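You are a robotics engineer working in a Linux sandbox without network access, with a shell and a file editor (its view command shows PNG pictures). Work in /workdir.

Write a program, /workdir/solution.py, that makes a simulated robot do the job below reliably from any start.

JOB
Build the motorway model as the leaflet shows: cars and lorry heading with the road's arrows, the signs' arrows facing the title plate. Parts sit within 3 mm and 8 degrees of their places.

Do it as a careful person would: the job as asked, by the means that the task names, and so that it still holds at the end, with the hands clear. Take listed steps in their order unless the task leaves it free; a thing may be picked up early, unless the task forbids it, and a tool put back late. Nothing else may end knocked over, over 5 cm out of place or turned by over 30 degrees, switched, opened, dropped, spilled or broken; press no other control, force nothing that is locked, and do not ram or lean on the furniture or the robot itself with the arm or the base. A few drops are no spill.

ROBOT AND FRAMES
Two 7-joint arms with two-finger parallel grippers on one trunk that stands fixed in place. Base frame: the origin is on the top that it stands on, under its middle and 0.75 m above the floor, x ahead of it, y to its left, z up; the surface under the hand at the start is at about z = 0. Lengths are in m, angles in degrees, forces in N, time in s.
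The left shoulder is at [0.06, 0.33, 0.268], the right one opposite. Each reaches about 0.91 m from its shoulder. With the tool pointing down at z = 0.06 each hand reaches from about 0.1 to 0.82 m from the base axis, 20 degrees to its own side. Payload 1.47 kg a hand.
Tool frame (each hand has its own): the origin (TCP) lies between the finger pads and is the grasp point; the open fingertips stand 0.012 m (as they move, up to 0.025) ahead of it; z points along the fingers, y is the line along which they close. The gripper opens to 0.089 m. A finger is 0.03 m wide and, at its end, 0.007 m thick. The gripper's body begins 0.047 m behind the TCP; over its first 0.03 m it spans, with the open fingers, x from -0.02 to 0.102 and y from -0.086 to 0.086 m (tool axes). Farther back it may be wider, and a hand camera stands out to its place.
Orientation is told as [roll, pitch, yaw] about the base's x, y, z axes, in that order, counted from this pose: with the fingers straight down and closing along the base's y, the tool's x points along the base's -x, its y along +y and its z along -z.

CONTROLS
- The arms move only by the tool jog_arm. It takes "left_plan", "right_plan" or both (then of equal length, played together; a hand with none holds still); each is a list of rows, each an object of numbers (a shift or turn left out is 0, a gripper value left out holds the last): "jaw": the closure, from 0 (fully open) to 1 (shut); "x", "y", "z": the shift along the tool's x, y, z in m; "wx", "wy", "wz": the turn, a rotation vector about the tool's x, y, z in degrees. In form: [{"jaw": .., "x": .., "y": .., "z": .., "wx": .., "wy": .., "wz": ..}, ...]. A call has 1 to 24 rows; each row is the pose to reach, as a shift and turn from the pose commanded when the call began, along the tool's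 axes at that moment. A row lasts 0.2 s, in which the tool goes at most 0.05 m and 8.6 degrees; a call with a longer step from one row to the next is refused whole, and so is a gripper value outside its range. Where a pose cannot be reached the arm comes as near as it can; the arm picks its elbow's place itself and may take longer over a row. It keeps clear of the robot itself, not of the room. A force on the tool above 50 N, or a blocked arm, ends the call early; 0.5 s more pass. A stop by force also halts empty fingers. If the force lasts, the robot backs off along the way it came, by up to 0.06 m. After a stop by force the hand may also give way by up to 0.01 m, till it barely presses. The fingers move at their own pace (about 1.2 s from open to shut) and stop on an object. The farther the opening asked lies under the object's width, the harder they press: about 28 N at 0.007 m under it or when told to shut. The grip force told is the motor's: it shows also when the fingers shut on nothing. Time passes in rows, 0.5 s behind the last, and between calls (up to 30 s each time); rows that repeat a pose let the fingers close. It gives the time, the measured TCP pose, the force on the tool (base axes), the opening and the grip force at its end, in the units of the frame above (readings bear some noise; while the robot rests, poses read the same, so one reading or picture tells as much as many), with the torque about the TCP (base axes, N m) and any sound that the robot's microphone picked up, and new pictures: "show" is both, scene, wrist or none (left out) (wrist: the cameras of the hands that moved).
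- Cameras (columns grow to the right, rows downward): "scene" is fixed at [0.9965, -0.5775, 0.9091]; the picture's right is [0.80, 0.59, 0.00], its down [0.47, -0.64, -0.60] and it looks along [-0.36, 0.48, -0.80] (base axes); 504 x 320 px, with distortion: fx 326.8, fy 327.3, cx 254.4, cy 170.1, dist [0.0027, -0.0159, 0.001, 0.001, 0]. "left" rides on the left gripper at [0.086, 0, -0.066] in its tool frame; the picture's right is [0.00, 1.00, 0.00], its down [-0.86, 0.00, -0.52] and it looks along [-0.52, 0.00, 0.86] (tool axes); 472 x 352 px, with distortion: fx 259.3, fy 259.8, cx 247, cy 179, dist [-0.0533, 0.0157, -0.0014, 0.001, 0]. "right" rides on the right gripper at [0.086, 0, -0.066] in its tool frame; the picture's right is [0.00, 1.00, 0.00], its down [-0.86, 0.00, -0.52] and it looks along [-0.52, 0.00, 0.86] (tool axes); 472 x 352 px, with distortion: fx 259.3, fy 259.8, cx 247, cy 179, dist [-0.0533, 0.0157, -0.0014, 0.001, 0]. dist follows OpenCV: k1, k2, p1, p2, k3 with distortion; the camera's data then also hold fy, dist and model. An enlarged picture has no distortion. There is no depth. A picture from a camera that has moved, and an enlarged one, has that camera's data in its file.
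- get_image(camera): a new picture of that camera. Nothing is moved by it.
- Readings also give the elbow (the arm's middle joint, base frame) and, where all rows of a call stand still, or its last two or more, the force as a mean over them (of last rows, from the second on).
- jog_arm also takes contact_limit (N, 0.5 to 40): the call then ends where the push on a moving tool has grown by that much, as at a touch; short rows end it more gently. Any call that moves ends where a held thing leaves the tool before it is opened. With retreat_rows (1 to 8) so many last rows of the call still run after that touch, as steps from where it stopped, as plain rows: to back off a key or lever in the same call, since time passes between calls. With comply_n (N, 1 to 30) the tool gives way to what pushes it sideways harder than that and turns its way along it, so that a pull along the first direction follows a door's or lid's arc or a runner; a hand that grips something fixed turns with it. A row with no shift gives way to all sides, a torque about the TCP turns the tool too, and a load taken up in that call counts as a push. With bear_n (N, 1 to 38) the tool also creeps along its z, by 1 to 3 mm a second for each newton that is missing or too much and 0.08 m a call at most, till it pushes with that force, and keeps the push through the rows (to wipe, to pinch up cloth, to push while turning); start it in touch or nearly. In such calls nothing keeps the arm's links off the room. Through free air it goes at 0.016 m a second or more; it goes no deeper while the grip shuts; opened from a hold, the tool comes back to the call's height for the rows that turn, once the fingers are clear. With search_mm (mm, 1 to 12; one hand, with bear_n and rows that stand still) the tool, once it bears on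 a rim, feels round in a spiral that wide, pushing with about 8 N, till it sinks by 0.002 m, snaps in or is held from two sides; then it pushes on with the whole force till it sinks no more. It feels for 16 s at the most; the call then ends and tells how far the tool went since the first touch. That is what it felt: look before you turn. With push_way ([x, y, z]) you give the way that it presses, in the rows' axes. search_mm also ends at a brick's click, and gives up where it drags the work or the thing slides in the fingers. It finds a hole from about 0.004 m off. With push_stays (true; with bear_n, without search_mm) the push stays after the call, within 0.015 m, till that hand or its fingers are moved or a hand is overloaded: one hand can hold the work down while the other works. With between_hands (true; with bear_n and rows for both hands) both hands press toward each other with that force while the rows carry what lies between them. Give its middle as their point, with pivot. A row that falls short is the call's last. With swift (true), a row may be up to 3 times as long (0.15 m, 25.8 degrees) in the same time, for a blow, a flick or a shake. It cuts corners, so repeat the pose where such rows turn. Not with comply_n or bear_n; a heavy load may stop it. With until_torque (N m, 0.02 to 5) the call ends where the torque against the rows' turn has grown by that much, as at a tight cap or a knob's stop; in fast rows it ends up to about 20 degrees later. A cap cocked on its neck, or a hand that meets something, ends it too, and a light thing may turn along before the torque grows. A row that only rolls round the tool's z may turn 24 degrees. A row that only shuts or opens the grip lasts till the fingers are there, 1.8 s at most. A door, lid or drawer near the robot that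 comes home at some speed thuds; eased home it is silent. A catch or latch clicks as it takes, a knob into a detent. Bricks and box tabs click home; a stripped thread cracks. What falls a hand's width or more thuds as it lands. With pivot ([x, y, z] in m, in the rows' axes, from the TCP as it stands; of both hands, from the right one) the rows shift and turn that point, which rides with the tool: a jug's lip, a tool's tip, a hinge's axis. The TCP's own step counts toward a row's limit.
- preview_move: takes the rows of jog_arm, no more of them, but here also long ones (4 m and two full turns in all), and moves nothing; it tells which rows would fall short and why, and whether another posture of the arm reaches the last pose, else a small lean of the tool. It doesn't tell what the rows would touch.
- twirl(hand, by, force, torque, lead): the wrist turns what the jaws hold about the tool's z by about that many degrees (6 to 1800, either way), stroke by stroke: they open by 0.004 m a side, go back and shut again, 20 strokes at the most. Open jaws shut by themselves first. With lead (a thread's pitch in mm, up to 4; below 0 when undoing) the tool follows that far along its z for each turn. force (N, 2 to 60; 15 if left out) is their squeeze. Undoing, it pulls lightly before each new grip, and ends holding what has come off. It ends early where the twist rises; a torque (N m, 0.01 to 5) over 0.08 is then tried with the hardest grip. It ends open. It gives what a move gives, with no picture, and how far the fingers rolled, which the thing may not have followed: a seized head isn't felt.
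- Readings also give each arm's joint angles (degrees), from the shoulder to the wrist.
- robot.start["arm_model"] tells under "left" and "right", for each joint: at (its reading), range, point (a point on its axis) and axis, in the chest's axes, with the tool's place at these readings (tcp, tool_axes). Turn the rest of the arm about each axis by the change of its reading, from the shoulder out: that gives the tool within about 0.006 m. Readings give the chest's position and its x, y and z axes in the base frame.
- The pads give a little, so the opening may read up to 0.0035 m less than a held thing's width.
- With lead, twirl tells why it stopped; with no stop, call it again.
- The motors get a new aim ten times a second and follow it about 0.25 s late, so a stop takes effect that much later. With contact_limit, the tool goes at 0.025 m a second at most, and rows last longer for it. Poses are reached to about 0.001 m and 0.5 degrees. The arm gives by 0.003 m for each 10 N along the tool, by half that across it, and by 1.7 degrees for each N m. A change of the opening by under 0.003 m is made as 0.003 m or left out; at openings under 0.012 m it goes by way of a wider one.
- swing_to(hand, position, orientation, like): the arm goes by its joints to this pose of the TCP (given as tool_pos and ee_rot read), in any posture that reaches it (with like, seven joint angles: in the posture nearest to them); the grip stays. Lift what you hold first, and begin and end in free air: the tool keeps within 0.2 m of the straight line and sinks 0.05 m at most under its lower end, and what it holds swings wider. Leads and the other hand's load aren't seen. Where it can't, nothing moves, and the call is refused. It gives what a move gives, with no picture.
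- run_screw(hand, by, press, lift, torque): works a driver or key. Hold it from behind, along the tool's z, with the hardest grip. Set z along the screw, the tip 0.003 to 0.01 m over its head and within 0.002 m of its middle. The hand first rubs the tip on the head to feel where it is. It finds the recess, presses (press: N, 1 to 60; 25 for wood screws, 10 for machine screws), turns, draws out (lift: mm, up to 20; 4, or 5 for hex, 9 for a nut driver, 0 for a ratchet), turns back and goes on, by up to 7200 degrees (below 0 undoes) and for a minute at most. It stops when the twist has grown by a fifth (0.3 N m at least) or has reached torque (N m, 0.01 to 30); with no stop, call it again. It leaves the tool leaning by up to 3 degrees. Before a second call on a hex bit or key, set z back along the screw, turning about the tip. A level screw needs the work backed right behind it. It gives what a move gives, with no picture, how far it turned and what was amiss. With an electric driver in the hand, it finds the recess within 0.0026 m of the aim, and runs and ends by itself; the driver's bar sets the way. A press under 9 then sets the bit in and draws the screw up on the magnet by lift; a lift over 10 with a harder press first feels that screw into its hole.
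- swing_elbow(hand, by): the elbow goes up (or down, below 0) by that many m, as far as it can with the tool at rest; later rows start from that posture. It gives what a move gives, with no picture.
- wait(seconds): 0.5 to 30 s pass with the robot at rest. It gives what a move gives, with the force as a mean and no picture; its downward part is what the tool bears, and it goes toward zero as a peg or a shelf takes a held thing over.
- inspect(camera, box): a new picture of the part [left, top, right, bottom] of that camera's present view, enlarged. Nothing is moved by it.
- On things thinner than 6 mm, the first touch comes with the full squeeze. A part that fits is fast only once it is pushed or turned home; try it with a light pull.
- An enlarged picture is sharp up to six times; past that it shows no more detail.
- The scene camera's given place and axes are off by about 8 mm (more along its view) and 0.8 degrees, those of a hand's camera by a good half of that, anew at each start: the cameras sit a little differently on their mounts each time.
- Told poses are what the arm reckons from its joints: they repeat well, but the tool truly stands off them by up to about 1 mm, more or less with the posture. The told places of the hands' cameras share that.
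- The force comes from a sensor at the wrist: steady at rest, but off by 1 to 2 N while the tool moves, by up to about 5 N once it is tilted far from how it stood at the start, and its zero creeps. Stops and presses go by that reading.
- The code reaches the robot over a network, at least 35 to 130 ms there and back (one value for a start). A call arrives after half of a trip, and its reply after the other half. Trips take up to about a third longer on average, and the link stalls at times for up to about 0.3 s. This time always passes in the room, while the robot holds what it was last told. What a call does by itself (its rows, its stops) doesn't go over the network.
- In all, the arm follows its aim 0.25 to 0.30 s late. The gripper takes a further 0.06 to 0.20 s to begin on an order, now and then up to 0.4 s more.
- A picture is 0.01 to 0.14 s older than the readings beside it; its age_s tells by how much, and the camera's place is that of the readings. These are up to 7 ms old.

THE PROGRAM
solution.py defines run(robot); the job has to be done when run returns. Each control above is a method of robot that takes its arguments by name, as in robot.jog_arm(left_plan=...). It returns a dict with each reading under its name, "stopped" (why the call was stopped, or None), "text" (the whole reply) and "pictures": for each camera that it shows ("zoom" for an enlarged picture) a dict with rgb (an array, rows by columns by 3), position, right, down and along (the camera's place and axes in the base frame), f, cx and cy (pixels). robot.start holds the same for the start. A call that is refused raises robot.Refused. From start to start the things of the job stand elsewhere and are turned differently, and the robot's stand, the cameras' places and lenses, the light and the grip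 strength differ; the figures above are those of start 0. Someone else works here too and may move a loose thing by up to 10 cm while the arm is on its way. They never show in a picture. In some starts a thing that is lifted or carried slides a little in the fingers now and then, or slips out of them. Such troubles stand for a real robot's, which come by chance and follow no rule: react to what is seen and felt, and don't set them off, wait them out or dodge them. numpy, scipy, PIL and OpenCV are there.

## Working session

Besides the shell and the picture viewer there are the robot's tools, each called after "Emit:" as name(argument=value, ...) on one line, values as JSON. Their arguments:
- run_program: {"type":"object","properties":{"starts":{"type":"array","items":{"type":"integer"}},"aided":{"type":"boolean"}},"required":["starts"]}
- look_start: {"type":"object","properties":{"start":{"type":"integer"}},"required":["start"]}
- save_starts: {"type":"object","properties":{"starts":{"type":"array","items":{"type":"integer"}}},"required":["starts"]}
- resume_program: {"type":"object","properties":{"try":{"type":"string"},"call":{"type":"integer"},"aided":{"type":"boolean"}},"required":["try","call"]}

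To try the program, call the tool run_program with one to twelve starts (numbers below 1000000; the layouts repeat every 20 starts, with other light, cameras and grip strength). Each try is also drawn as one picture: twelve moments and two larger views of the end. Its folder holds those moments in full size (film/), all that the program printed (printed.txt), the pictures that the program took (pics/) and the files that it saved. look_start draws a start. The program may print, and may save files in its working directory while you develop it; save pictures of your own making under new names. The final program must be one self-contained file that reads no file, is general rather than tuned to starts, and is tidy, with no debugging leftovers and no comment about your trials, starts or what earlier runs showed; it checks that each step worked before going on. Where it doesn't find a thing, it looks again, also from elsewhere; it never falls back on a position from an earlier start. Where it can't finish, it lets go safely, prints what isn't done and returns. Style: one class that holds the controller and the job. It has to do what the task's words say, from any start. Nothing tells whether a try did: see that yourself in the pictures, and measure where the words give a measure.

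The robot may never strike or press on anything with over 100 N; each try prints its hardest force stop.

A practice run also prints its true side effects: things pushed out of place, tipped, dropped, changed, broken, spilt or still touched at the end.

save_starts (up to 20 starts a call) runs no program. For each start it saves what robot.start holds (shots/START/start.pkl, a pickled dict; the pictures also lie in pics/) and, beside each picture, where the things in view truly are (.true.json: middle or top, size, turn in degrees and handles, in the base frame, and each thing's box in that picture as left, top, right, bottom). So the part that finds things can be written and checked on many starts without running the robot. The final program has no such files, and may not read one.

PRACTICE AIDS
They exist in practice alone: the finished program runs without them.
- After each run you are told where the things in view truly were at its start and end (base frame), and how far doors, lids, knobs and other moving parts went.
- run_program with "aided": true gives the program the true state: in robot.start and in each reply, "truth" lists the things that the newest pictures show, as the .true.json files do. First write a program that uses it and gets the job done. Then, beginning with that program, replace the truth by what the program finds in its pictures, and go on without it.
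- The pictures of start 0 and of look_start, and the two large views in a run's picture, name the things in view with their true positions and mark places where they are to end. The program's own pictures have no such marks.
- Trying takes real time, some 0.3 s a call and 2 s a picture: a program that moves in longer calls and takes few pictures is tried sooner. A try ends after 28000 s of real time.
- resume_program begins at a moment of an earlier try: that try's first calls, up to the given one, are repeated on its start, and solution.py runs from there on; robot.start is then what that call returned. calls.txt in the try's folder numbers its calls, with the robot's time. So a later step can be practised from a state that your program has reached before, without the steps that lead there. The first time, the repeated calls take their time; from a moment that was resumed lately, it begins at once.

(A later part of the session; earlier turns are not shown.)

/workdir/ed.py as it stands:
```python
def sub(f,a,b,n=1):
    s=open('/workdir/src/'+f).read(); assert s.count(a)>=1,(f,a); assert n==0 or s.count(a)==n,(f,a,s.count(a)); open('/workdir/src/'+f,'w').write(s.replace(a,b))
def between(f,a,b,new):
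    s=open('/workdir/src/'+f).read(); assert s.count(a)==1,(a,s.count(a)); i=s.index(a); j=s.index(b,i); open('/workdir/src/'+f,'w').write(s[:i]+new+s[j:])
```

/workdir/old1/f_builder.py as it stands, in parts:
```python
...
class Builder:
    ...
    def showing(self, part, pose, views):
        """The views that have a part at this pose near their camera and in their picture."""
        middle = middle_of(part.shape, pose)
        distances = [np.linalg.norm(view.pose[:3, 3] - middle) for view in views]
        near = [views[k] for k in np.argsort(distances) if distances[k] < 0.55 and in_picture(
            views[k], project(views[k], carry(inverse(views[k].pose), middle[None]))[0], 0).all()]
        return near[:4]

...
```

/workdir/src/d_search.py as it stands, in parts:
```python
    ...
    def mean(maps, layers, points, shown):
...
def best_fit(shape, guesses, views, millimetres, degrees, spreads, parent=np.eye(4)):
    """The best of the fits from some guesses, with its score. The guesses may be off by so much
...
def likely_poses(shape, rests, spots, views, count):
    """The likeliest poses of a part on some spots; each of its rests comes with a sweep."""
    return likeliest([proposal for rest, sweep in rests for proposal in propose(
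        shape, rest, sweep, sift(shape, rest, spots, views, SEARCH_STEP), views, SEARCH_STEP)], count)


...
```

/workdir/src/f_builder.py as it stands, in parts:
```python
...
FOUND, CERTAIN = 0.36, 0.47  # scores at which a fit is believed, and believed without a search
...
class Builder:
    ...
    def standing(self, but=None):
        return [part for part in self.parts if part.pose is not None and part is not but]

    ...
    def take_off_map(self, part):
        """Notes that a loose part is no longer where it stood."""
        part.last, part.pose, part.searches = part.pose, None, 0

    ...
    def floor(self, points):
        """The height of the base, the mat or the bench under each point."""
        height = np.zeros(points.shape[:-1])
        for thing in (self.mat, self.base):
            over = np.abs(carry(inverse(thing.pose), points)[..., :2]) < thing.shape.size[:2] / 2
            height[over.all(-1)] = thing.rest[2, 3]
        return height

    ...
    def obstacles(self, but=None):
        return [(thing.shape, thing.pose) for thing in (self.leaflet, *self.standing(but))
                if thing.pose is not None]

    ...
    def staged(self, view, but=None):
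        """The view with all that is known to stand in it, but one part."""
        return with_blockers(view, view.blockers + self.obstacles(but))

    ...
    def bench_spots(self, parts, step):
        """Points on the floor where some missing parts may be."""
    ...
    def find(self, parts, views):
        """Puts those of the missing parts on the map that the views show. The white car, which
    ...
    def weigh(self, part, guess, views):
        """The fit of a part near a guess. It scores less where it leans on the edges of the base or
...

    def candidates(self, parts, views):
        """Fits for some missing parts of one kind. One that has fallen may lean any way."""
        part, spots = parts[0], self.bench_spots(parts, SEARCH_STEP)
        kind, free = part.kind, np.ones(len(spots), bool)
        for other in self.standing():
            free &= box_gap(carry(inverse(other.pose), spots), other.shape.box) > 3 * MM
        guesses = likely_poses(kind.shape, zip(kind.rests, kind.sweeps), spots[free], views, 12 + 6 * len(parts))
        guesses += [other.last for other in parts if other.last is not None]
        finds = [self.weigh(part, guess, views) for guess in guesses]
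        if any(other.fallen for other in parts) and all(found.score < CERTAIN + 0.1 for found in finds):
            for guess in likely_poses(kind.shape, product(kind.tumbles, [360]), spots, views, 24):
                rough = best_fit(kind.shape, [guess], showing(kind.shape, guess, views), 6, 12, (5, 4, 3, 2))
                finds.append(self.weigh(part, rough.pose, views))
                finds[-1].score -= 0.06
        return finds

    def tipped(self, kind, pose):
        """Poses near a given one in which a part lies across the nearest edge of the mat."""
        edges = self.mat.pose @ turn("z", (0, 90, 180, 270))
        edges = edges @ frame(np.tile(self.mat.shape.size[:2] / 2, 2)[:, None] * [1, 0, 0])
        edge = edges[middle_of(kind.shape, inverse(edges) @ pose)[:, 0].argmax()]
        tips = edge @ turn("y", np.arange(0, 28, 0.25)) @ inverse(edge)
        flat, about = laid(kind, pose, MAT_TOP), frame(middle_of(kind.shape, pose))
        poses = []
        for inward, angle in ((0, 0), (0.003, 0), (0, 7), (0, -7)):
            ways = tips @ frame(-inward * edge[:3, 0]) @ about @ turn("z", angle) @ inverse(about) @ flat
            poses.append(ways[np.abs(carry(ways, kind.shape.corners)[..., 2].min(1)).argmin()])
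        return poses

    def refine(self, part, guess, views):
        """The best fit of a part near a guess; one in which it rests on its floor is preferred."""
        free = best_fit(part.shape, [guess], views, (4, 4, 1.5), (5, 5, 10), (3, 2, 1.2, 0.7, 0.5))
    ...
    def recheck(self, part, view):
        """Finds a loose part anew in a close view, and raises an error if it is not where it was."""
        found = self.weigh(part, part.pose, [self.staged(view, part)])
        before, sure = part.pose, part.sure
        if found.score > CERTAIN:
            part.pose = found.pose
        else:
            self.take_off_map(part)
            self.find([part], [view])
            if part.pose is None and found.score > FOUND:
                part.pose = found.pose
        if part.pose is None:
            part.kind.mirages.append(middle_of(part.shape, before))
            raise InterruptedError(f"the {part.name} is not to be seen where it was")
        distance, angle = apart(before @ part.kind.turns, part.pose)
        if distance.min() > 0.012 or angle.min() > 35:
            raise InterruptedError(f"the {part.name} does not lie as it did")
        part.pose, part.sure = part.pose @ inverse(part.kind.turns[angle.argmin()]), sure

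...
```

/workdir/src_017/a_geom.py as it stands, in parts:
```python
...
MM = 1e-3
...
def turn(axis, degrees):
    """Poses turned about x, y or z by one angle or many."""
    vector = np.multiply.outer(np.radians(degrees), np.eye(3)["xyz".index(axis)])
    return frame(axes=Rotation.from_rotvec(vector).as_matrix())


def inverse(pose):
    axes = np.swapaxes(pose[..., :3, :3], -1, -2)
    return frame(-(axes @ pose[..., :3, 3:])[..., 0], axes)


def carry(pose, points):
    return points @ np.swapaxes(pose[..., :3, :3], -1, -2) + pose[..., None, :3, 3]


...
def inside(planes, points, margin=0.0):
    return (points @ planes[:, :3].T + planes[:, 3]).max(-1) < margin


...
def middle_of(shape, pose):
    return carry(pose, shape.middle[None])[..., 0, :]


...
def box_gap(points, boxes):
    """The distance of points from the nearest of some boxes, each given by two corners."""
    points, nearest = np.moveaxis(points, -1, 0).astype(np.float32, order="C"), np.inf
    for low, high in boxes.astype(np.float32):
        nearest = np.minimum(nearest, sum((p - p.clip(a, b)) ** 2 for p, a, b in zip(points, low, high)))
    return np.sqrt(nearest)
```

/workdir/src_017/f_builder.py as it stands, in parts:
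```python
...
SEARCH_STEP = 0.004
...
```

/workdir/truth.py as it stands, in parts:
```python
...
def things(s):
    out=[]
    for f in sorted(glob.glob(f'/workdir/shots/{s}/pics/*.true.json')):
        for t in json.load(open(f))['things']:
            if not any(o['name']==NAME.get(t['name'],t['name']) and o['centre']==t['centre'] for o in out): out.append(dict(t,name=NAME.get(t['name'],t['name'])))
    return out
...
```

```bash
cd /workdir && cat ed.py mk.sh t_drop.py && cat t_tum.py && ls fk | head -50 && nproc && uptime
```

```text
def sub(f,a,b,n=1):
    s=open('/workdir/src/'+f).read(); assert s.count(a)>=1,(f,a); assert n==0 or s.count(a)==n,(f,a,s.count(a)); open('/workdir/src/'+f,'w').write(s.replace(a,b))
def between(f,a,b,new):
    s=open('/workdir/src/'+f).read(); assert s.count(a)==1,(a,s.count(a)); i=s.index(a); j=s.index(b,i); open('/workdir/src/'+f,'w').write(s[:i]+new+s[j:])
#!/bin/bash
# mk.sh dev  -> with logging wrapper ; mk.sh -> final
cd /workdir
if [ "$1" = dev ]; then cat src/*.py tail.py devcfg.py > solution.py; else cat src/*.py > solution.py; fi
python3 -c "import ast,sys; ast.parse(open('solution.py').read())" && wc -l solution.py
from fake import *
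import io, os, contextlib
exec(open('/workdir/tail.py').read().split('#--run')[0],dev.__dict__)
X0,Y0,NX,NY=.1,-1.,700,1700
def dense(shape):
    if not hasattr(shape,'dense'):
        P=[skin(b,ConvexHull(b.corners),1.*MM)[0] for b in shape.solids]
        shape.dense=np.concatenate(P+[shape.corners,shape.points+shape.rounding[:,None]*shape.out])
    return shape.dense
def cell(P): return np.clip(((P[:,0]-X0)*1e3).astype(int),0,NX-1),np.clip(((P[:,1]-Y0)*1e3).astype(int),0,NY-1)
def heights(r,but):
    G=np.stack(np.meshgrid(X0+np.arange(NX)*1e-3+5e-4,Y0+np.arange(NY)*1e-3+5e-4,[0],indexing='ij'),-1).reshape(-1,3)
    H=r.floor(G).reshape(NX,NY).astype(np.float32); B=np.zeros_like(H)
    for S,T in [(q.shape,q.pose) for q in r.parts if q is not but]+[(r.sh['pegs'],r.base)]:
        P=carry(T,dense(S)); np.maximum.at(B,cell(P),P[:,2])
    L=carry(inverse(r.leaf),G); on=(np.abs(L[:,0])<.21)&(L[:,1]>0)&(L[:,1]<.076); H.reshape(-1)[on]=np.maximum(H.reshape(-1)[on],L[on,1]/.5*1.732)
    return np.maximum(H,cv2.morphologyEx(B,cv2.MORPH_CLOSE,np.ones((3,3))))
def tumble(r,p,P,wild):
    rng=r.rng; H=heights(r,p); D=dense(p.shape); D=np.r_[D[::len(D)//2500+1],p.shape.corners]; com=p.shape.skin.mean(0)
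    def down(T):
        Q=carry(T,D); g=H[cell(Q)]-Q[:,2]; return shift(z=g.max())@T,Q[g.argmax()]+[0,0,g.max()]
    c=carry(P,com[None])[0]
    T=shift(*rng.normal(0,.018,2))@frame(c)@frame(axes=Rotation.from_rotvec(rng.normal(0,wild,3)).as_matrix())@frame(-c)@P
    T,k=down(T)
    for i in range(5000):
        a=rng.choice([.12,.05,.015]); sl=rng.normal(0,.001,2)*(rng.random()<.4)*(3 if i<1500 else 1)
        U,k2=down(shift(*sl)@frame(k)@frame(axes=Rotation.from_rotvec(rng.normal(0,a,3)*[1,1,.3]).as_matrix())@frame(-k)@T)
        if carry(U,com[None])[0,2]<carry(T,com[None])[0,2]-.3*np.linalg.norm(sl)-1e-6: T,k=U,k2
    return T
def case(seed):
    rng=np.random.default_rng(seed); k=int(rng.integers(20)); i=seed%19; r=Fake(k,0,seed); b=dev.Logged(r)
    b.base.pose,b.mat.pose,b.leaflet.pose,b.lowest=r.base.copy(),r.mat.copy(),r.leaf.copy(),OVER_PARTS; b.covariance*=1e-4
    for a in b.arms: a.lens=r.arms[a.name].lens.copy(); a.sightings=4
    left=list(r.parts); pair=[]
    for n,(part,place) in enumerate(zip(b.parts,b.places)):
        q=next(q for q in left if q.name==part.name); left=[x for x in left if x is not q]; pair.append(q)
        if n<i: q.pose=r.base@place.pose; q.home=place; part.place,place.part,part.sure=place,part,True
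        part.pose=q.pose.copy()
    q,part,place=pair[i],b.parts[i],b.places[i]; G=r.base@place.pose; w=rng.choice([0,rng.uniform(0,1),1,1]) 
    P=frame((1-w)*q.pose[:3,3]+w*G[:3,3]+[0,0,.1])@turn('z',rng.uniform(0,360) if 0<w<1 else heading(G if w else q.pose))
    q.pose=tumble(r,q,P,rng.choice([.2,1,2])); P0=q.pose.copy()
    part.pose,part.last,part.searches,part.fallen=None,P,0,True
    for x in b.parts[i+1:]:
        if x.name==part.name: x.name='spare'
    b.places=b.places[:i+1]; b.look_model_over=lambda:None; b.finish=lambda:None
    b.get_bearings=lambda:b.picture(b.arms[0])
    if os.environ.get('DUMP'):
        pic=b.picture
        def picture(*a):
            v=pic(*a)
            if v.number in eval(os.environ['DUMP']):
                IM.append(overlay(v,[(part.shape,part.pose)] if part.pose is not None else [],1.2,1.4)); show('a',IM,2)
                print('   true score',appraise(q.shape,q.pose,[b.staged(v,part)]),'weigh',b.weigh(part,q.pose,[b.staged(v,part)]).score)
                if v.number==max(eval(os.environ['DUMP'])): sys.exit()
            return v
        b.picture=picture; IM=[]
    out=io.StringIO(); t=time.time()
    with contextlib.redirect_stdout(sys.stdout if V else out):
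        print('truth',dev._pp(P0),middle_of(q.shape,P0)*1e3)
        try: b.run()
        except Exception: import traceback; traceback.print_exc(file=sys.stdout)
    txt=out.getvalue(); open(f'fk/drop{seed}.txt','w').write(txt)
    m=middle_of(q.shape,inverse(r.base)@P0)*1e3; lean=np.degrees(np.arccos(min((q.kind.ups@P0[2,:3]).max(),1)))
    ok=bool(place.part) and apart(r.base@place.pose@q.kind.turns,q.pose)[0].min()<.002 and (q.kind.folds==12 or apart(r.base@place.pose@q.kind.turns,q.pose)[1].min()<8)
    S=[l[9:] for l in txt.split('\n') if l.startswith('Setback')]
    print('%4d L%-2d %-11s at %4d %4d %3d tilt %3d lean %2d %s tries %d %3.0fs'%(seed,k,q.name,*m,np.degrees(np.arccos(min(P0[2,2],1))),lean,'ok  ' if ok else 'FAIL',place.tries,time.time()-t),r.events[:3],sorted(set(S),key=lambda s:-S.count(s))[:2] if not ok else '',[l for l in txt.split('\n') if 'Giving' in l or 'Error' in l][:1],flush=True)
if __name__=='__main__':
    V=sys.argv[1]=='v'
    for s in (map(int,sys.argv[2:]) if sys.argv[1] in 'vl' else range(int(sys.argv[1]),int(sys.argv[2]))): case(s)
from dev import *
run='017_start66'; b=state(run,101,95); d=rec(run,91).d
p=[q for q in b.parts if q.name=='blue sign'][0]; a=d['arms']['right']; p.last=a['pose']@a['held']; p.fallen=True; p.searches=0
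print(len(p.kind.tumbles),{n:len(k.tumbles) for n,k in KIT().items()})
V={v.number:v for v in b.views}
for ns in ([92,93],[94],[91],[95,96],[97,98,99],[93],[98],[99],[100,101]):
    t=time.time(); F=b.candidates([p],[V[n] for n in ns]); F.sort(key=lambda f:-f.score)
    print(ns,'%.0fs'%(time.time()-t))
    for f in F[:3]: print('    %.2f share %.1f'%(f.score,f.share),middle_of(p.shape,f.pose)*1e3,'up',f.pose[2,:3],'low %.1f'%(carry(f.pose,p.shape.corners)[:,2].min()*1e3))
0.txt
1.txt
10.txt
14.txt
15.txt
16.txt
17.txt
18.txt
19.txt
2.txt
3.txt
4.txt
6.txt
7.txt
8.txt
a0.txt
a15.txt
a16.txt
drop0.txt
drop1.txt
drop10.txt
drop11.txt
drop12.txt
drop13.txt
drop14.txt
drop15.txt
drop16.txt
drop19.txt
drop2.txt
drop20.txt
drop21.txt
drop22.txt
drop23.txt
drop24.txt
drop25.txt
drop26.txt
drop27.txt
drop28.txt
drop29.txt
drop3.txt
drop30.txt
drop31.txt
drop32.txt
drop33.txt
drop34.txt
drop35.txt
drop36.txt
drop37.txt
drop4.txt
drop5.txt
2
 10:08:44 up 16:07,  0 users,  load average: 0.42, 1.32, 1.15
```

```bash
cd /workdir && cat src/c_vision.py && cat fake.py
```

```text
# ---------------------------------------------------------------- pictures

DARK = 25.0  # added to the brightness that contrasts are measured against


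def project(view, points):
    """Pixels and depths of points given in the camera's axes."""
    depth = np.maximum(points[..., 2], 1e-3)
    return points[..., :2] / depth[..., None] * view.f + view.centre, depth


def in_picture(view, pixels, border=2):
    rows, columns = view.image.shape[:2]
    return ((pixels[..., 0] > border) & (pixels[..., 0] < columns - 1 - border)
            & (pixels[..., 1] > border) & (pixels[..., 1] < rows - 1 - border))


def hidden(planes, points, eye, margin):
    """Whether a solid, swollen by the margin, stands between the points and the eye."""
    near = points @ planes[:, :3].T + planes[:, 3] - margin
    far = planes[:, :3] @ eye + planes[:, 3] - margin
    crossing = near / np.where(np.abs(near - far) < 1e-12, 1e-12, near - far)
    enters = np.where(near > 0, np.where(far > 0, 2, crossing), 0).max(1)
    return enters < np.where((near <= 0) & (far > 0), crossing, 1).min(1)


def unblocked(points, eye, blockers):
    """Which points no blocker, a shape with its pose in the points' axes, hides."""
    clear = np.ones(len(points), bool)
    for shape, pose in blockers:
        back = inverse(pose)
        spots, source = carry(back, points), carry(back, eye[None])[0]
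        miss = np.linalg.norm(np.cross(shape.middle - source, unit(spots - source)), axis=1)
        near = np.flatnonzero(miss < np.linalg.norm(shape.size) / 2 + 2 * MM)
        for planes in shape.planes if len(near) else ():
            clear[near[hidden(planes, spots[near], source, 0.8 * MM)]] = False
    return clear


def facing_edges(shape, eye, index=slice(None)):
    """For one eye or many: which edge samples show, where they lie and which way is across them."""
    sight = unit(eye[..., None, :] - shape.points[index])
    one, two = (shape.one[index] * sight).sum(-1), (shape.two[index] * sight).sum(-1)
    rim = (one > 0) != (two > 0)
    across = unit(np.cross(shape.along[index], sight))
    across *= np.where((across * shape.out[index]).sum(-1) < 0, -1, 1)[..., None]
    bulge = np.where(rim[..., None], across, shape.out[index])
    shown = rim | shape.sharp[index] & (np.minimum(one, two) > 0.15)
    return shown, shape.points[index] + shape.rounding[index, None] * bulge, across


def visible(shape, pose, view, points, shown, owner=-1):
    """Which of the shown points lie in the view, hidden by no solid but their owner."""
    seen = inverse(view.pose) @ pose
    eye = inverse(seen)[:3, 3]
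    pixels, depth = project(view, carry(seen, points))
    keep = shown & in_picture(view, pixels, 3) & (depth > 0.02)
    for k, planes in enumerate(shape.planes):
        rest = keep & (owner != k)
        keep[rest] = ~hidden(planes, points[rest], eye, -0.25 * MM)
    blockers = [(other, inverse(pose) @ place) for other, place in view.blockers]
    keep[keep] = unblocked(points[keep], eye, blockers)
    return keep, pixels[keep], depth[keep]


def outline(shape, pose, view):
    """The edge samples that the view shows, with pixels, normals and how a step moves them."""
    seen = inverse(view.pose) @ pose
    shown, points, across = facing_edges(shape, inverse(seen)[:3, 3])
    keep, pixels, depth = visible(shape, pose, view, points, shown, shape.owner)
    across, points = across[keep], points[keep]
    tilt = (across @ seen[:3, :3].T)[:, :2]
    gain = view.f / depth / np.linalg.norm(tilt, axis=1)
    return Record(index=np.flatnonzero(keep), pixels=pixels, normals=unit(tilt), gain=gain,
                  slope=np.c_[across, np.cross(points, across)] * gain[:, None])


def contrast(view, line, brighter, reach):
    """How sharply the picture changes across each edge sample, pixel by pixel along its normal."""
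    steps = np.arange(-reach - 3, reach + 4)
    along = line.normals[:, ::-1] * [-1, 1]
    profile = 0
    for aside in (-1.5, 0, 1.5):
        spots = (line.pixels + aside * along)[:, None] + steps[:, None] * line.normals[:, None]
        profile = profile + cv2.remap(view.image, spots.astype(np.float32), None, cv2.INTER_LINEAR,
                                      borderMode=cv2.BORDER_REPLICATE)
    light = profile[..., 0]
    change = (profile[:, 2:-4] - profile[:, 4:-2]) / 2
    ridge = (light[:, 2:-4] + light[:, 3:-3] + light[:, 4:-2]) / 6 - (light[:, :-6] + light[:, 6:]) / 4
    kind = brighter[:, None]
    strength = np.where(kind == 0, np.linalg.norm(change, axis=2),
                        np.sign(kind) * np.where(np.abs(kind) == RIDGE, ridge, change[..., 0]))
    return np.maximum(strength, 0) / (light.mean(1, keepdims=True) + 3 * DARK)


def match(view, line, brighter, spread):
    """Each sample's distance to the likeliest edge within about the spread (pixels), and that
    edge's worth from 0 to 1."""
    reach = int(2.5 * spread) + 2
    strength = contrast(view, line, brighter, reach)
    before, here, after = strength[:, :-2], strength[:, 1:-1], strength[:, 2:]
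    peak = (here >= before) & (here > after)
    place = np.arange(1 - reach, reach) + np.clip(
        0.5 * (after - before) / np.maximum(2 * here - before - after, 1e-6), -0.5, 0.5)
    worth = peak * here ** 2 / (here ** 2 + view.faint ** 2)
    rank = worth * (here + 1e-6) ** 0.3 * np.exp(-0.5 * (place / spread) ** 2)
    best = np.arange(len(rank)), rank.argmax(1)
    return place[best], worth[best]


def fit(shape, pose, views, guess, weights, spreads=(3, 2, 1, 0.5, 0.3)):
    """Moves a pose till the shape's edges lie on those in the views.

    The guess holds the pose with its weights; the spreads (mm) tell how far off the edges are
    sought in each round."""
    result = Record(pose=pose, weights=np.zeros((6, 6)), support=0.0, count=0)
    for spread in spreads:
        slopes, gaps, worths, scales = [], [], [], []
        for view in views:
            line = outline(shape, result.pose, view)
            if len(line.index):
                scale = max(spread * MM * np.median(line.gain), 0.9)
                gap, worth = match(view, line, shape.brighter[line.index], scale)
                slopes.append(line.slope), gaps.append(gap), worths.append(worth)
                scales.append(np.full(len(gap), scale))
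        if not slopes:
            break
        slope, gap, worth, scale = map(np.concatenate, (slopes, gaps, worths, scales))
        pull, step = offset(result.pose, guess), np.zeros(6)
        for narrowing in (1.0, 0.8, 0.6, 0.6):
            weight = worth / (1 + ((gap - slope @ step) / (narrowing * scale)) ** 2) ** 2 / scale ** 2
            result.weights = slope.T @ (slope * weight[:, None]) / 2
            step = np.linalg.solve(result.weights + weights, slope.T @ (weight * gap) / 2 + weights @ pull)
        result.pose, result.count = nudged(result.pose, step), len(gap)
        result.support = np.mean(worth * np.exp(-0.5 * ((gap - slope @ step) / scale) ** 2))
    return result


def with_blockers(view, blockers):
    return Record(**{**vars(view), "blockers": blockers, "clear": None})


def showing(shape, pose, views):
    """The nearest few of the views that have a shape at this pose in their picture."""
    middle = middle_of(shape, pose)
    near = [view for view in views if np.linalg.norm(view.pose[:3, 3] - middle) < 0.55
            and in_picture(view, project(view, carry(inverse(view.pose), middle[None])[0])[0], 0)]
    return sorted(near, key=lambda view: np.linalg.norm(view.pose[:3, 3] - middle) / view.f)[:4]


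def camera_pose(picture):
    axes = np.array([picture["right"], picture["down"], picture["along"]]).T
    return frame(picture["position"], Rotation.from_matrix(axes).as_matrix())


def develop(picture, cast=0.0):
    """A view without distortion, as brightness and two colour differences. The cast is the hue
    that the camera adds."""
    rgb, f, centre = picture["rgb"], picture["f"], np.array([picture["cx"], picture["cy"]])
    if "dist" in picture:
        lens = np.array([[f, 0, centre[0]], [0, picture["fy"], centre[1]], [0, 0, 1]])
        ideal = np.array([[f, 0, centre[0]], [0, f, centre[1]], [0, 0, 1]])
        rgb = cv2.undistort(rgb, lens, np.array(picture["dist"], float), None, ideal)
    smooth = cv2.GaussianBlur(rgb.astype(np.float32), (0, 0), 0.7)
    image = smooth @ np.float32([[0.3, 1, 0.5], [0.5, -1, 0.5], [0.2, 0, -1]])
    change = np.linalg.norm(image[:, 2:] - image[:, :-2], axis=2) / 2
    grain = np.median(change / (image[:, 1:-1, 0] + DARK))
    return Record(rgb=np.rint(smooth).astype(np.uint8), image=image, f=f, centre=centre, cast=cast,
                  faint=max(2 * grain, 0.008), maps={}, pose=camera_pose(picture), blockers=[], clear=None)
from dev import *
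import dev
from truth import things
from mont import load
import copy
COL={k:np.array(v[0],float) for k,v in PAINTS.items()}; COL['mat']=np.array([105.,88,68]); COL['table']=np.array([165.,175,188]); COL['white']=np.array([175.,185,190])
_build=dev.build
def keep(solids,marks=(),*a,**k):
    r=_build(solids,marks,*a,**k); r.solids=list(solids); r.marks=list(marks); return r
dev.build=keep
DIRS=unit(np.array([d for d in product((-1,0,1),repeat=3) if any(d)],float))
def faces(shape):
    if not hasattr(shape,'faces'):
        shape.faces=[]
        for b in shape.solids:
            P=b.corners if b.rounding==0 else (b.corners[:,None]+b.rounding*DIRS).reshape(-1,3)
            h=ConvexHull(P); shape.faces.append((P[h.simplices],h.equations[:,:3],b.colour))
    return shape.faces
def render(items,cam,f,c,size,rng):
    S=2; im=np.zeros((size[1]*S,size[0]*S,3),np.uint8)+110; back=inverse(cam); L=unit(np.array([.3,.4,1]))
    def poly(P,col):
        if (P[:,2]<.01).all(): return
        if (P[:,2]<.01).any():
            Q=[]
            for a,b in zip(P,np.roll(P,-1,0)):
                if a[2]>=.01: Q.append(a)
                if (a[2]>=.01)!=(b[2]>=.01): Q.append(a+(b-a)*(.01-a[2])/(b[2]-a[2]))
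            P=np.array(Q)
        u=(P[:,:2]/P[:,2:]*f+c+.5)*S-.5
        if (u.max(0)<0).any() or (u.min(0)>np.array(size)*S).any(): return
        cen=u.mean(0); u=u-.35*np.sign(u-cen)*(np.abs(u-cen)>.5)
        cv2.fillPoly(im,[np.round(np.clip(u,-1e5,1e5)*16).astype(np.int32)],[float(x) for x in col],cv2.LINE_8,4)
    todo=[]
    for shape,pose,layer in items:
        T=back@pose; d0=np.linalg.norm(middle_of(shape,T))
        for k,(tri,n,col) in enumerate(faces(shape)):
            lay=layer if layer>=9 or k==0 else 9
            todo.append((lay,-np.linalg.norm(carry(T,tri.reshape(-1,3).mean(0)[None])) if lay==9 and layer<9 else -d0,carry(pose,tri.reshape(-1,3))[:,2].mean(),len(todo),shape,T,pose,k))
    for lay,_,_,_,shape,T,pose,k in sorted(todo,key=lambda t:t[:4]):
        tri,n,col=shape.faces[k]; P=carry(T,tri.reshape(-1,3)).reshape(-1,3,3); nn=n@T[:3,:3].T
        sh=.72+.38*(n@pose[:3,:3].T@L)
        for j in np.flatnonzero((nn*P[:,0]).sum(1)<0): poly(P[j],COL[col]*sh[j])
        for m in shape.marks:
            if not inside(shape.planes[k],m.corners.mean(0)[None],.6*MM)[0]: continue
            C=m.corners
            if len(C)==2: a=np.cross(unit(C[1]-C[0]),m.normal)*.9*MM; C=np.array([C[0]+a,C[1]+a,C[1]-a,C[0]-a])
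            Q=carry(T,C)
            if (T[:3,:3]@m.normal)@Q[0]<0: poly(Q,COL[m.colour]*(.72+.38*(pose[:3,:3]@m.normal@L))*(1.3 if m.colour=='grey' else 1))
    im=cv2.resize(im,size,interpolation=cv2.INTER_AREA).astype(np.float32)
    return np.clip(cv2.GaussianBlur(im,(0,0),.5)+rng.normal(0,1.5,im.shape),0,255).astype(np.uint8)
class Refused(Exception): pass
class Fake:
    Refused=Refused
    def __init__(s,k,trouble=0,seed=0):
        s.rng=rng=np.random.default_rng(k+100*seed); s.trouble=trouble; st=load(k); s.K=dev.kit(); s.t=0; s.npic=0; s.ncall=0; s.events=[]
        T=things(k); B=[t for t in T if t['name']=='base'][0]
        sy=-.3 if k in(4,8,14,15,17,18) else {6:-.05,7:.05,13:-.05,19:-.05}.get(k,0); sx=-.05*(k==19)
        s.base=shift(*B['centre'][:2],.022)@turn('z',B['yaw']); s.mat=shift(.522+sx,sy,.006)
        s.sh=dict(base=dev.model_base(dev.base_pegs()),mat=dev.work_mat(),leaf=dev.leaflet(),table=keep([block('table',900,2400,(-30,0))],(),50,100),pegs=keep(dev.base_pegs()))
        s.leaf=shift(0,0,.002)@pickle.load(open('/workdir/leaves.pkl','rb'))[k]; s.table=shift(.27+sx,0,0)
        s.rack=np.array([[(.05+sx,-.75+sy,0),(.275+sx,-.45+sy,.16)],[(.05+sx,-.75+sy,0),(.25+sx,-.55+sy,.28)],[(.48+sx,-.74+sy,0),(.62+sx,-.6+sy,.04)]])
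        s.parts=[]
        for t in T:
            if t['name'] not in s.K: continue
            kd=s.K[t['name']]; c=np.array(t['centre'])
            R=turn('z',t['yaw'])@(kd.rests[1] if t['tilt']>60 else np.eye(4))
            if 1<t['tilt']<60:
                d=c[:2]-s.mat[:2,3]; ax=np.argmax(np.abs(d)-[.16,.44]); R=turn('yx'[ax],t['tilt']*np.sign(d[ax])*(1,-1)[ax])@R
            P=frame(c-middle_of(kd.shape,R))@R
            if not 1<t['tilt']<60: P[2,3]+=s.floor(c[None])[0]-carry(P,kd.shape.corners)[:,2].min()
            s.parts.append(Record(name=t['name'],kind=kd,shape=kd.shape,pose=P,home=None))
        for n in ['beam','blue sign','green sign','orange sign']+['lamp']*(2-sum(p.name=='lamp' for p in s.parts)):
            kd=s.K[n]
            while True:
                c=np.array([rng.uniform(.39,.47 if n=='beam' else .66)+sx,rng.uniform(-.42,-.17)+sy,.006]); P=frame(c)@turn('z',rng.uniform(0,360))
                if s.free(kd.shape,P,.025): break
            s.parts.append(Record(name=n,kind=kd,shape=kd.shape,pose=P,home=None))
        for n,kd in s.K.items():
            if 'sign' in n: kd.shape.marks.append(patch('white','-y',-1.5,oblong(0,27,4,18)))
            elif kd.mark or 'car' in n: kd.shape.marks.append(patch('dark','-z',0,oblong(0,0,6.7,16.7)))
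        s.places=[Record(name=n,pose=shift(x*MM,y*MM,z*MM)@turn('z',a)) for step in STEPS for n,x,y,z,a in step]
        s.arms={h:arm_model(st,h) for h in HANDS}
        for a in s.arms.values():
            a.q=a.zero.copy(); a.pose=a.tool.copy(); a.w=.089; a.lens=nudged(np.eye(4),np.r_[rng.normal(0,.003,3),rng.normal(0,.005,3)]); a.load=None
        s.st=st; s.start=dict(st,**s.reply(None)); s.start['pictures']=dict(st['pictures'],scene=s.pic('scene'))
    def free(s,shape,P,gap,but=None):
        c=carry(P,shape.cloud)
        return all(box_gap(carry(inverse(q),c),b).min()>gap for q,b in [(p.pose,p.shape.box) for p in s.parts if p is not but]+[(s.base,s.sh['base'].box),(s.leaf,LEAFLET_BULK),(np.eye(4),s.rack)])
    def floor(s,P):
        h=np.zeros(len(P))
        for T,half,z in((s.mat,(.16,.44),.006),(s.base,(.13,.13),.022)): h[(np.abs(carry(inverse(T),P)[:,:2])<half).all(1)]=z
        return h
    def reply(s,stopped):
        r=dict(stopped=stopped,t=s.t,text='',pictures={}); s.ncall+=1
        for h,a in s.arms.items():
            r.update({h+'_tool_pos':a.pose[:3,3].round(4).tolist(),h+'_ee_rot':Rotation.from_matrix((a.pose@DOWN)[:3,:3]).as_euler('xyz',degrees=True).round(1).tolist(),h+'_joint angles':np.degrees(a.q).round(1).tolist(),h+'_grip_width':a.w,h+'_ft_force':[0,0,0],h+'_moment':[0,0,0],h+'_gripper_force':0})
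        return r
    def pic(s,h,box=None):
        p=s.st['pictures'][h]; size=p['rgb'].shape[1::-1]; f=p['f']; c=np.array([p['cx'],p['cy']]); s.npic+=1
        if box: z=size[0]/(box[2]-box[0]); f*=z; c=(c-box[:2])*z
        told=camera_pose(p) if h=='scene' else s.arms[h].pose@s.arms[h].mount
        cam=told@(s.arms[h].lens if h!='scene' else nudged(np.eye(4),np.array([.005,-.005,.008,.008,-.008,.004])))
        it=[(s.sh['table'],s.table,0),(s.sh['mat'],s.mat,1),(s.sh['base'],s.base,2),(s.sh['leaf'],s.leaf,3)]+[(q.shape,q.pose,11 if h!='scene' and q is s.arms[h].load else 9) for q in s.parts]
        if h!='scene':
            w=s.arms[h].w/MM; tip=fingertip(w*MM)/MM
            it.append((keep([block('dark',30,sorted((k*w/2,k*(w/2+8))),(tip-50,tip)) for k in(1,-1)],(),30,50),s.arms[h].pose,10))
        return dict(rgb=render(it,cam,f,c,size,s.rng),f=f,cx=c[0],cy=c[1],position=told[:3,3],right=told[:3,0],down=told[:3,1],along=told[:3,2])
    def get_image(s,camera): return dict(pictures={camera:s.pic(camera)})
    def inspect(s,camera,box): return dict(pictures={'zoom':s.pic(camera,box)})
    def wait(s,seconds): s.t+=seconds; return s.reply(None)
    def note(s,txt):
        if txt not in s.events[-3:]: s.events.append(txt); print('   !!',txt)
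    def seat_of(s,p):
        for pl in s.places:
            if pl.name!=p.name: continue
            for G in s.base@pl.pose@p.kind.turns:
                o=offset(G,p.pose)
                if np.linalg.norm(o[:2])<.012 and o[2]<.02 and np.linalg.norm(o[3:])<.3:
                    e=np.linalg.norm((carry(p.pose,p.shape.box[0]*[.9,.9,0])-carry(G,p.shape.box[0]*[.9,.9,0]))[:,:2],axis=1).max() if p.name=='beam' else np.linalg.norm(o[:2])
                    return G,o[2],e,pl
        return None
    def step(s,a,q,pose,guard):
        a.q,a.pose=q,pose
        if a.load: a.load.pose=pose@a.held
        if np.abs(q[2])>1.7: s.flips=getattr(s,'flips',0)+1
        B=gripper(a.w); back=inverse(pose); pts=carry(pose,lattice(B))
        for p in s.parts:
            if p is not a.load and np.linalg.norm(p.pose[:3,3]-pose[:3,3])<.35:
                if gripper_gap(carry(back@p.pose,p.shape.cloud),B).min()==0: s.note('gripper hits '+p.name)
                if a.load and not s.seat_of(a.load) and overlap(a.load.shape,a.load.pose,p.shape,p.pose)>0: s.note('load hits '+p.name)
        if (pts[:,2]<s.floor(pts)).any(): s.note('gripper hits floor')
        if box_gap(carry(inverse(s.leaf),pts),LEAFLET_BULK).min()==0 : s.note('hits leaflet')
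        if box_gap(carry(inverse(s.leaf),links(a,q[None])[0]),s.sh['leaf'].box).min()<.048: g=box_gap(carry(inverse(s.leaf),links(a,q[None])[0]),s.sh['leaf'].box); s.note(a.name+' link hits leaflet ball %d gap %.0f'%(g.argmin(),g.min()*200//1*5))
        if box_gap(pts,s.rack).min()==0: s.note('hits rack/cloth %s'%pts[box_gap(pts,s.rack).argmin()].round(2))
        if a.load and guard:
            st=s.seat_of(a.load); c=carry(a.load.pose,a.load.shape.corners)
            if st: return st[1]<(0 if st[2]<.0006 else .005 if st[2]<.0016 else a.load.kind.peg_height)
            return (c[:,2]<s.floor(c)).any()
    def settle(s,p,rest=None):
        if rest is None:
            R=[r@t for r in p.kind.rests for t in p.kind.turns]+([r@t for r in p.kind.rests for t in p.kind.alike] if p.kind.mark else [])
            rest=max(R,key=lambda r:r[2,:3]@p.pose[2,:3]); up=Rotation.align_vectors([UP],[p.pose[:3,:3]@rest[2,:3]])[0].as_matrix(); rest=frame(axes=up@p.pose[:3,:3])
        m=middle_of(p.shape,p.pose); p.pose=shift(m[0],m[1],s.floor(m[None])[0])@resting(p.shape,rest)
    def disturb(s,a):
        r=s.rng
        if s.trouble and a.load and r.random()<.05*s.trouble:
            d=shift(r.normal(0,.003),0,abs(r.normal(0,.003)))@turn('y',r.normal(0,6)); a.held=d@a.held; a.load.pose=a.pose@a.held; print('   ~~ slide',pp(d))
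        if s.trouble and a.load and r.random()<.03*s.trouble:
            p=a.load; a.load=None; a.w=0; P=p.pose
            while True:
                p.pose=shift(*r.normal(0,.06,2))@P; s.settle(p,turn('z',r.uniform(0,360))@p.kind.rests[r.integers(len(p.kind.rests))])
                if s.free(p.shape,p.pose,.005,p) and p.pose[0,3]<.7: break
            print('   ~~ dropped',p.name,pp(p.pose)); return 'the held thing left the tool'
        L=[p for p in s.parts if p.home is None and all(p is not b.load for b in s.arms.values())]
        if s.trouble and L and not a.load and r.random()<.04*s.trouble:
            p=min(L,key=lambda p:np.linalg.norm(p.pose[:2,3]-a.pose[:2,3])); P=p.pose
            for _ in range(50):
                p.pose=shift(*r.uniform(-.07,.07,2))@P; s.settle(p)
                if s.free(p.shape,p.pose,.015,p) and p.pose[0,3]<.7: print('   ~~ moved',p.name,pp(p.pose)); break
            else: p.pose=P
    def swing_to(s,hand,position,orientation,like):
        a=s.arms[hand]; T=frame(position,Rotation.from_euler('xyz',orientation,degrees=True).as_matrix())@DOWN
        q,c=reach(a,T[None],np.radians(like)); 
        if not np.isfinite(c[0]): raise Refused('no')
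        n=int(np.abs(q[0]-a.q).max()/.08)+2; s.t+=.8+np.degrees(np.abs(q[0]-a.q).max())/50; Q=np.linspace(a.q,q[0],n)
        for qq,P in zip(Q,forward(a,Q)[0]): s.step(a,qq,P,False)
        a.pose=T; return s.reply(s.disturb(a))
    def jog_arm(s,left_plan=None,right_plan=None,contact_limit=None,bear_n=None,search_mm=None,push_way=None,**kw):
        a=s.arms['left' if left_plan else 'right']; rows=left_plan or right_plan; assert 1<=len(rows)<=24; T0=a.pose; s.t+=.5+.2*len(rows); prev=T0
        if bear_n:
            st=s.seat_of(a.load) if a.load else None
            if st and st[2]<(.0016 if not search_mm else .005):
                if search_mm: print('   search needed, off by %.1f'%(st[2]*1e3)); s.t+=5
                print('   pressed, off by %.1f'%(st[2]*1e3))
                a.pose=shift(*(st[0][:3,3]-a.load.pose[:3,3]))@a.pose; a.load.pose=st[0]; a.held=inverse(a.pose)@st[0]; a.q=reach(a,a.pose[None],a.q)[0][0]
            else: print('   press missed',st and st[1:3])
            return s.reply(None)
        for r in rows:
            T=nudged(T0,np.array([r.get(k,0) for k in('x','y','z','wx','wy','wz')])*np.repeat([1,np.pi/180],3)); d,an=apart(prev,T); assert d<=.05 and an<=8.6,(d,an)
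            if contact_limit: s.t+=max(d/.025-.2,0)
            if d+an>1e-6:
                S=in_steps(prev,[T],.0005 if contact_limit and a.load else .01); Q,c=reach(a,S,a.q)
                if not np.isfinite(c).all(): s.note('jog falls short'); return s.reply(None)
                for q,P in zip(Q,S):
                    if s.step(a,q,P,contact_limit): return s.reply('touch')
                if a.load: a.load.home=None
            prev=T
            if 'jaw' in r:
                w=.089*(1-r['jaw']); s.t+=1
                if w>a.w and a.load:
                    st=s.seat_of(a.load)
                    if st and st[1]<.004 and st[2]<.0016: a.load.pose=st[0]; a.load.home=st[3]
                    else: s.settle(a.load)
                    a.load=None
                if w<a.w:
                    def between(p):
                        c=carry(inverse(a.pose)@p.pose,p.shape.skin); c=c[(np.abs(c[:,0])<.015)&(np.abs(c[:,1])<a.w/2)&(c[:,2]<fingertip(max(a.w-.011,0)))&(c[:,2]>-.03)]; return c
                    for p in sorted(s.parts,key=lambda p:-np.abs(between(p)[:,1]).max(initial=0)):
                        c=between(p)
                        if len(c) and r['jaw']==1:
                            Ra=(inverse(a.pose)@p.pose)[:3,:3]; y=Ra[:,np.argmax(np.abs(Ra[1]))]; y=y*np.sign(y[1])
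                            fix=frame(axes=Rotation.align_vectors([[0,1,0]],[y])[0].as_matrix()) if p.name!='tree' else np.eye(4); fix=frame(c.mean(0))@fix@frame(-c.mean(0)); c=carry(fix,c)
                            a.held=shift(y=-(c[:,1].max()+c[:,1].min())/2)@fix@inverse(a.pose)@p.pose; w=np.ptp(c[:,1])-.001; a.load=p; p.pose=a.pose@a.held; break
                a.w=max(w,0)
        return s.reply(None)
if __name__=='__main__':
    tr=float(sys.argv[2]) if len(sys.argv)>2 else 0; seed=int(sys.argv[3]) if len(sys.argv)>3 else 0
    exec(open('/workdir/tail.py').read().split('#--run')[0],dev.__dict__)
    for k in map(int,sys.argv[1].split(',')):
        r=Fake(k,tr,seed); t=time.time()
        b=dev.Logged(r); b.run()
        print('== layout',k,'home',sum(p.home is not None for p in r.parts),'robot t %.0f cpu %.0f pics %d calls %d'%(r.t,time.time()-t,r.npic,r.ncall),r.events,'flipped steps',getattr(r,'flips',0))
```

```bash
cd /workdir && python3 - <<'EOF'
from ed import *
between('f_builder.py','    def candidates(self, parts, views):','    def tipped(self','''    def candidates(self, parts, views):
        """Fits for some missing parts of one kind. One that has fallen may lean any way."""
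        part, kind, spots = parts[0], parts[0].kind, self.bench_spots(parts, SEARCH_STEP)
        free = spots
        for other in self.standing():
            free = free[box_gap(carry(inverse(other.pose), free), other.shape.box) > 3 * MM]
        guesses = likely_poses(kind.shape, zip(kind.rests, kind.sweeps), free, views, 12 + 6 * len(parts))
        guesses += [other.last for other in parts if other.last is not None]
        finds = [self.weigh(part, guess, views) for guess in guesses]
        if any(other.fallen for other in parts) and all(found.score < CERTAIN + 0.1 for found in finds):
            for guess in likely_poses(kind.shape, product(kind.tumbles, [360]), spots, views, 24):
                near = showing(kind.shape, guess, views)
                found = self.weigh(part, best_fit(kind.shape, [guess], near, 6, 12, (5, 4, 3, 2)).pose, near)
                found.score -= 0.06
                finds += [found] * self.borne(kind.shape, found.pose)
        return finds

    def borne(self, shape, pose):
        """Whether a shape could stay in a pose: its weight is between points where it lies on the
        floor or on other things."""
        points = carry(pose, np.r_[shape.cloud, shape.corners])
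        heights = points[:, 2] - self.floor(points)
        bearing = heights < 5 * MM
        for other, place in self.obstacles() + [(self.base.pegs, self.base.pose)]:
            for planes in other.planes:
                bearing |= inside(planes, carry(inverse(place), points), 4 * MM)
        sides = turn("z", range(0, 360, 30))[:, :3, 0]
        spread = (points[bearing] - carry(pose, shape.skin).mean(0)) @ sides.T
        return bool(np.mean(heights < -5 * MM) < 0.05 and spread.max(0, initial=-1).min() > -4 * MM)

''')
between('f_builder.py','''        found = self.weigh(part, part.pose, [self.staged(view, part)])
        before, sure''','''        if part.pose is None:
            part.kind.mirages.append(middle_of(part.shape, before))''','''        views, before, sure = [self.staged(view, part)], part.pose, part.sure
        found = self.weigh(part, before, views)
        if found.score <= CERTAIN:
            self.take_off_map(part)
            self.find([part], [view])
        if found.score > CERTAIN or found.score > FOUND and (
                part.pose is None or self.weigh(part, part.pose, views).score < found.score):
            part.pose = found.pose
''')
EOF
sed -n '/def recheck/,/def review/p' src/f_builder.py; awk 'length>108{print FILENAME": "FNR": "length}' src/*.py; ./mk.sh dev; cat dev.py | head -30
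```

```text
    def recheck(self, part, view):
        """Finds a loose part anew in a close view, and raises an error if it is not where it was."""
        views, before, sure = [self.staged(view, part)], part.pose, part.sure
        found = self.weigh(part, before, views)
        if found.score <= CERTAIN:
            self.take_off_map(part)
            self.find([part], [view])
        if found.score > CERTAIN or found.score > FOUND and (
                part.pose is None or self.weigh(part, part.pose, views).score < found.score):
            part.pose = found.pose
        if part.pose is None:
            part.kind.mirages.append(middle_of(part.shape, before))
            raise InterruptedError(f"the {part.name} is not to be seen where it was")
        distance, angle = apart(before @ part.kind.turns, part.pose)
        if distance.min() > 0.012 or angle.min() > 35:
            raise InterruptedError(f"the {part.name} does not lie as it did")
        part.pose, part.sure = part.pose @ inverse(part.kind.turns[angle.argmin()]), sure

    def review(self, view, but=None):
src/f_builder.py: 652: 109
2271 solution.py
import sys,glob,pickle,time
for _f in sorted(glob.glob('/workdir/src/*.py')): exec(compile(open(_f).read(),_f,'exec'))
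from mont import show
from geo import logs,lab,ortho,tri,onz
np.set_printoptions(precision=3,suppress=True,linewidth=170)
def overlay(view,items,gain=1.3,scale=1):
    im=np.clip(view.rgb*gain,0,255).astype(np.uint8)
    if scale!=1: im=cv2.resize(im,None,fx=scale,fy=scale,interpolation=cv2.INTER_CUBIC)
    for it in items:
        l=outline(it[0],it[1],view)
        for p in l.pixels: cv2.circle(im,tuple((((p+.5)*scale-.5)*16).astype(int)),10,(255,0,255),-1,cv2.LINE_AA,4)
    return im
def shapefit(fn,P,free,poses,obs,vtrust,ptrust=None,spreads=(2,1,.6,.4,.3,.25),quiet=False,pprior=3.0):
    """obs: list of [instance, view, correction(6)] ; returns P, poses"""
    P=dict(P); P0=dict(P); n=len(free); keys=list(poses); pose0=dict(poses); poses=dict(poses)
    for sp in spreads:
        S=fn(P); D=[]
        for k in free:
            Q=dict(P); Q[k]+=0.003; S2=fn(Q)
            j=cKDTree(np.c_[S2.points,S2.out*2e-4]).query(np.c_[S.points,S.out*2e-4])[1]
            d=(S2.points[j]-S.points)/0.003; d[np.linalg.norm(d,axis=1)>0.012]=0
            D.append((d,(S2.rounding[j]-S.rounding)/0.003))
        N=n+6*len(keys)+6*len(obs); H=np.zeros((N,N)); g=np.zeros(N); sup=[]
        for m,(key,v,c) in enumerate(obs):
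            T=nudged(poses[key],c); l=outline(S,T,v)
            if len(l.index)==0: sup.append(0); continue
            sc=max(sp*MM*np.median(l.gain),.9); gap,w=match(v,l,S.brighter[l.index],sc)
            sup.append(np.mean(w*np.exp(-.5*(gap/sc)**2)))
            w=w/(1+(gap/(.8*sc))**2)**2/sc**2
            J=np.zeros((len(gap),N))
```

```bash
cd /workdir && python3 - <<'EOF'
from ed import *
sub('f_builder.py','''                near = showing(kind.shape, guess, views)
                found = self.weigh(part, best_fit(kind.shape, [guess], near, 6, 12, (5, 4, 3, 2)).pose, near)
''','''                rough = best_fit(kind.shape, [guess], showing(kind.shape, guess, views), 6, 12, (5, 4, 3, 2))
                found = self.weigh(part, rough.pose, views)
''')
sub('f_builder.py','''                rough = best_fit(kind.shape, [guess], showing(kind.shape, guess, views), 6, 12, (5, 4, 3, 2))
                found = self.weigh(part, rough.pose, views)
''','''                near = showing(kind.shape, guess, views)
                rough = best_fit(kind.shape, [guess], near, 6, 12, (5, 4, 3, 2))
                found = self.weigh(part, rough.pose, near)
''')
EOF
awk 'length>108{print FILENAME": "FNR": "length}' src/*.py; ./mk.sh dev
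(OMP_NUM_THREADS=1 timeout 550 python3 -W ignore t_drop.py l 13 32 51 > fk/o_a.txt 2>&1 &) ; OMP_NUM_THREADS=1 timeout 500 python3 -W ignore t_tum.py; sleep 200; cat fk/o_a.txt
```

```text
2272 solution.py
73 {'hedge': 43, 'lorry': 82, 'container': 43, 'tree': 8, 'post': 20, 'beam': 38, 'lamp': 38, 'white car': 82, 'yellow car': 82, 'red car': 82, 'blue sign': 73, 'green sign': 73, 'orange sign': 73}
[92, 93] 4s
    0.51 share 1.8 [ 493.355 -368.525   32.07 ] up [0.747 0.024 0.664] low 7.0
    0.51 share 1.9 [ 493.563 -368.453   31.812] up [-0.747 -0.002  0.665] low 6.8
    0.50 share 1.9 [ 493.572 -368.926   33.061] up [-0.756 -0.003  0.655] low 7.9
[94] 3s
    0.64 share 1.0 [ 492.67  -368.713   31.408] up [-0.738  0.007  0.675] low 6.4
    0.64 share 1.0 [ 492.99  -368.511   31.706] up [-0.738  0.006  0.675] low 6.8
    0.64 share 1.0 [ 492.519 -368.808   31.267] up [ 0.737 -0.007  0.675] low 6.3
[91] 2s
    0.48 share 0.8 [ 493.192 -368.7     31.688] up [0.748 0.001 0.664] low 6.6
    0.47 share 0.8 [ 493.222 -368.573   31.326] up [-0.748 -0.001  0.664] low 6.3
    0.47 share 0.8 [ 493.176 -368.773   31.926] up [-0.747 -0.001  0.665] low 6.9
[95, 96] 6s
    0.52 share 1.9 [ 491.853 -368.551   30.435] up [-0.745  0.007  0.667] low 5.4
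    0.52 share 1.9 [ 491.697 -368.672   30.219] up [ 0.744 -0.008  0.668] low 5.2
    0.51 share 1.9 [ 491.532 -368.795   30.002] up [-0.744  0.008  0.669] low 5.0
[97, 98, 99] 5s
    0.54 share 2.9 [ 493.043 -367.974   32.071] up [-0.737  0.016  0.675] low 7.0
    0.54 share 2.9 [ 493.043 -367.974   32.076] up [-0.738  0.017  0.675] low 7.0
    0.54 share 2.9 [ 493.042 -367.973   32.077] up [-0.737  0.017  0.675] low 7.0
[93] 2s
    0.53 share 0.9 [ 493.542 -368.228   31.129] up [-0.738 -0.004  0.674] low 6.2
    0.53 share 0.9 [ 493.361 -368.336   31.864] up [0.738 0.023 0.674] low 6.8
    0.53 share 1.0 [ 493.359 -368.324   31.742] up [-0.739 -0.024  0.673] low 6.7
[98] 2s
    0.60 share 1.0 [ 488.6   -370.238   29.455] up [-0.722 -0.126  0.68 ] low 3.8
    0.57 share 1.0 [ 488.602 -370.24    29.383] up [0.722 0.125 0.681] low 3.7
    0.57 share 1.0 [ 492.468 -369.956   29.836] up [-0.739  0.006  0.673] low 4.9
[99] 2s
    0.53 share 0.9 [ 493.581 -368.566   31.029] up [-0.743  0.015  0.67 ] low 6.0
    0.53 share 0.9 [ 493.676 -368.611   30.823] up [ 0.741 -0.016  0.672] low 5.8
    0.53 share 0.9 [ 494.373 -369.165   29.293] up [-0.738  0.014  0.674] low 4.3
[100, 101] 6s
    0.54 share 2.0 [ 493.183 -367.857   32.124] up [0.74  0.001 0.673] low 7.2
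    0.54 share 2.0 [ 493.156 -368.033   31.904] up [-0.74   0.005  0.672] low 6.9
    0.54 share 2.0 [ 493.153 -368.047   31.888] up [-0.74   0.005  0.672] low 6.9
```

```bash
cd /workdir && sleep 120; cat fk/o_a.txt; ps aux | grep t_drop | head -3; tail -30 fk/drop13.txt | cut -c1-200
```

```text
agent     6367  0.0  0.0   7696  3184 ?        S    10:09   0:00 timeout 550 python3 -W ignore t_drop.py l 13 32 51
agent     6394  0.0  0.0   4320  2664 ?        S    10:15   0:00 grep t_drop
 ident beam 1 looks (404.5 -273.0 58.8 | 178.7 -2.4 -99.8)
Setback: no way to bring the beam
 recheck p33 0.79 (-2.8 0.9 0.1 | 1.4 -1.2 -0.0)
 ident beam 1 looks (404.1 -269.8 58.6 | -179.8 -1.4 -99.8)
Setback: no way to bring the beam
 recheck p34 0.72 (-0.2 -0.0 0.1 | 0.3 0.0 0.0)
 ident beam 1 looks (404.1 -269.9 58.3 | -179.5 -1.4 -99.8)
Setback: no way to bring the beam
 recheck p35 0.80 (4.3 -0.8 0.8 | -0.7 -0.1 0.1)
 ident beam 1 looks (404.1 -274.7 57.4 | 179.8 -0.9 -99.9)
Setback: no way to bring the beam
 recheck p36 0.78 (-0.1 0.3 -1.0 | 0.9 0.2 -0.1)
 ident beam 1 looks (403.8 -274.4 58.9 | -179.0 -1.1 -99.8)
Setback: no way to bring the beam
 recheck p37 0.81 (0.0 -0.4 0.1 | -2.5 0.9 0.0)
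 ident beam 1 looks (404.2 -274.5 58.8 | 178.5 -2.1 -99.8)
Setback: no way to bring the beam
 recheck p38 0.79 (-3.9 0.8 0.4 | 1.6 -1.0 -0.1)
 ident beam 1 looks (404.1 -270.1 58.3 | -179.9 -1.5 -99.8)
Setback: no way to bring the beam
 recheck p39 0.73 (0.1 -0.1 0.2 | 0.2 -0.1 -0.0)
 ident beam 1 looks (404.2 -270.4 57.7 | -179.8 -1.4 -99.8)
Setback: no way to bring the beam
 recheck p40 0.80 (3.4 -0.6 0.5 | -0.1 -0.1 0.1)
 ident beam 1 looks (404.2 -273.4 57.4 | -179.7 -1.7 -99.8)
Setback: no way to bring the beam
 recheck p41 0.79 (0.0 0.3 0.1 | -0.1 -0.3 -0.0)
 ident beam 1 looks (403.9 -273.3 57.2 | -179.9 -1.3 -99.8)
Setback: no way to bring the beam
Giving up: the beam does not get to its place
```

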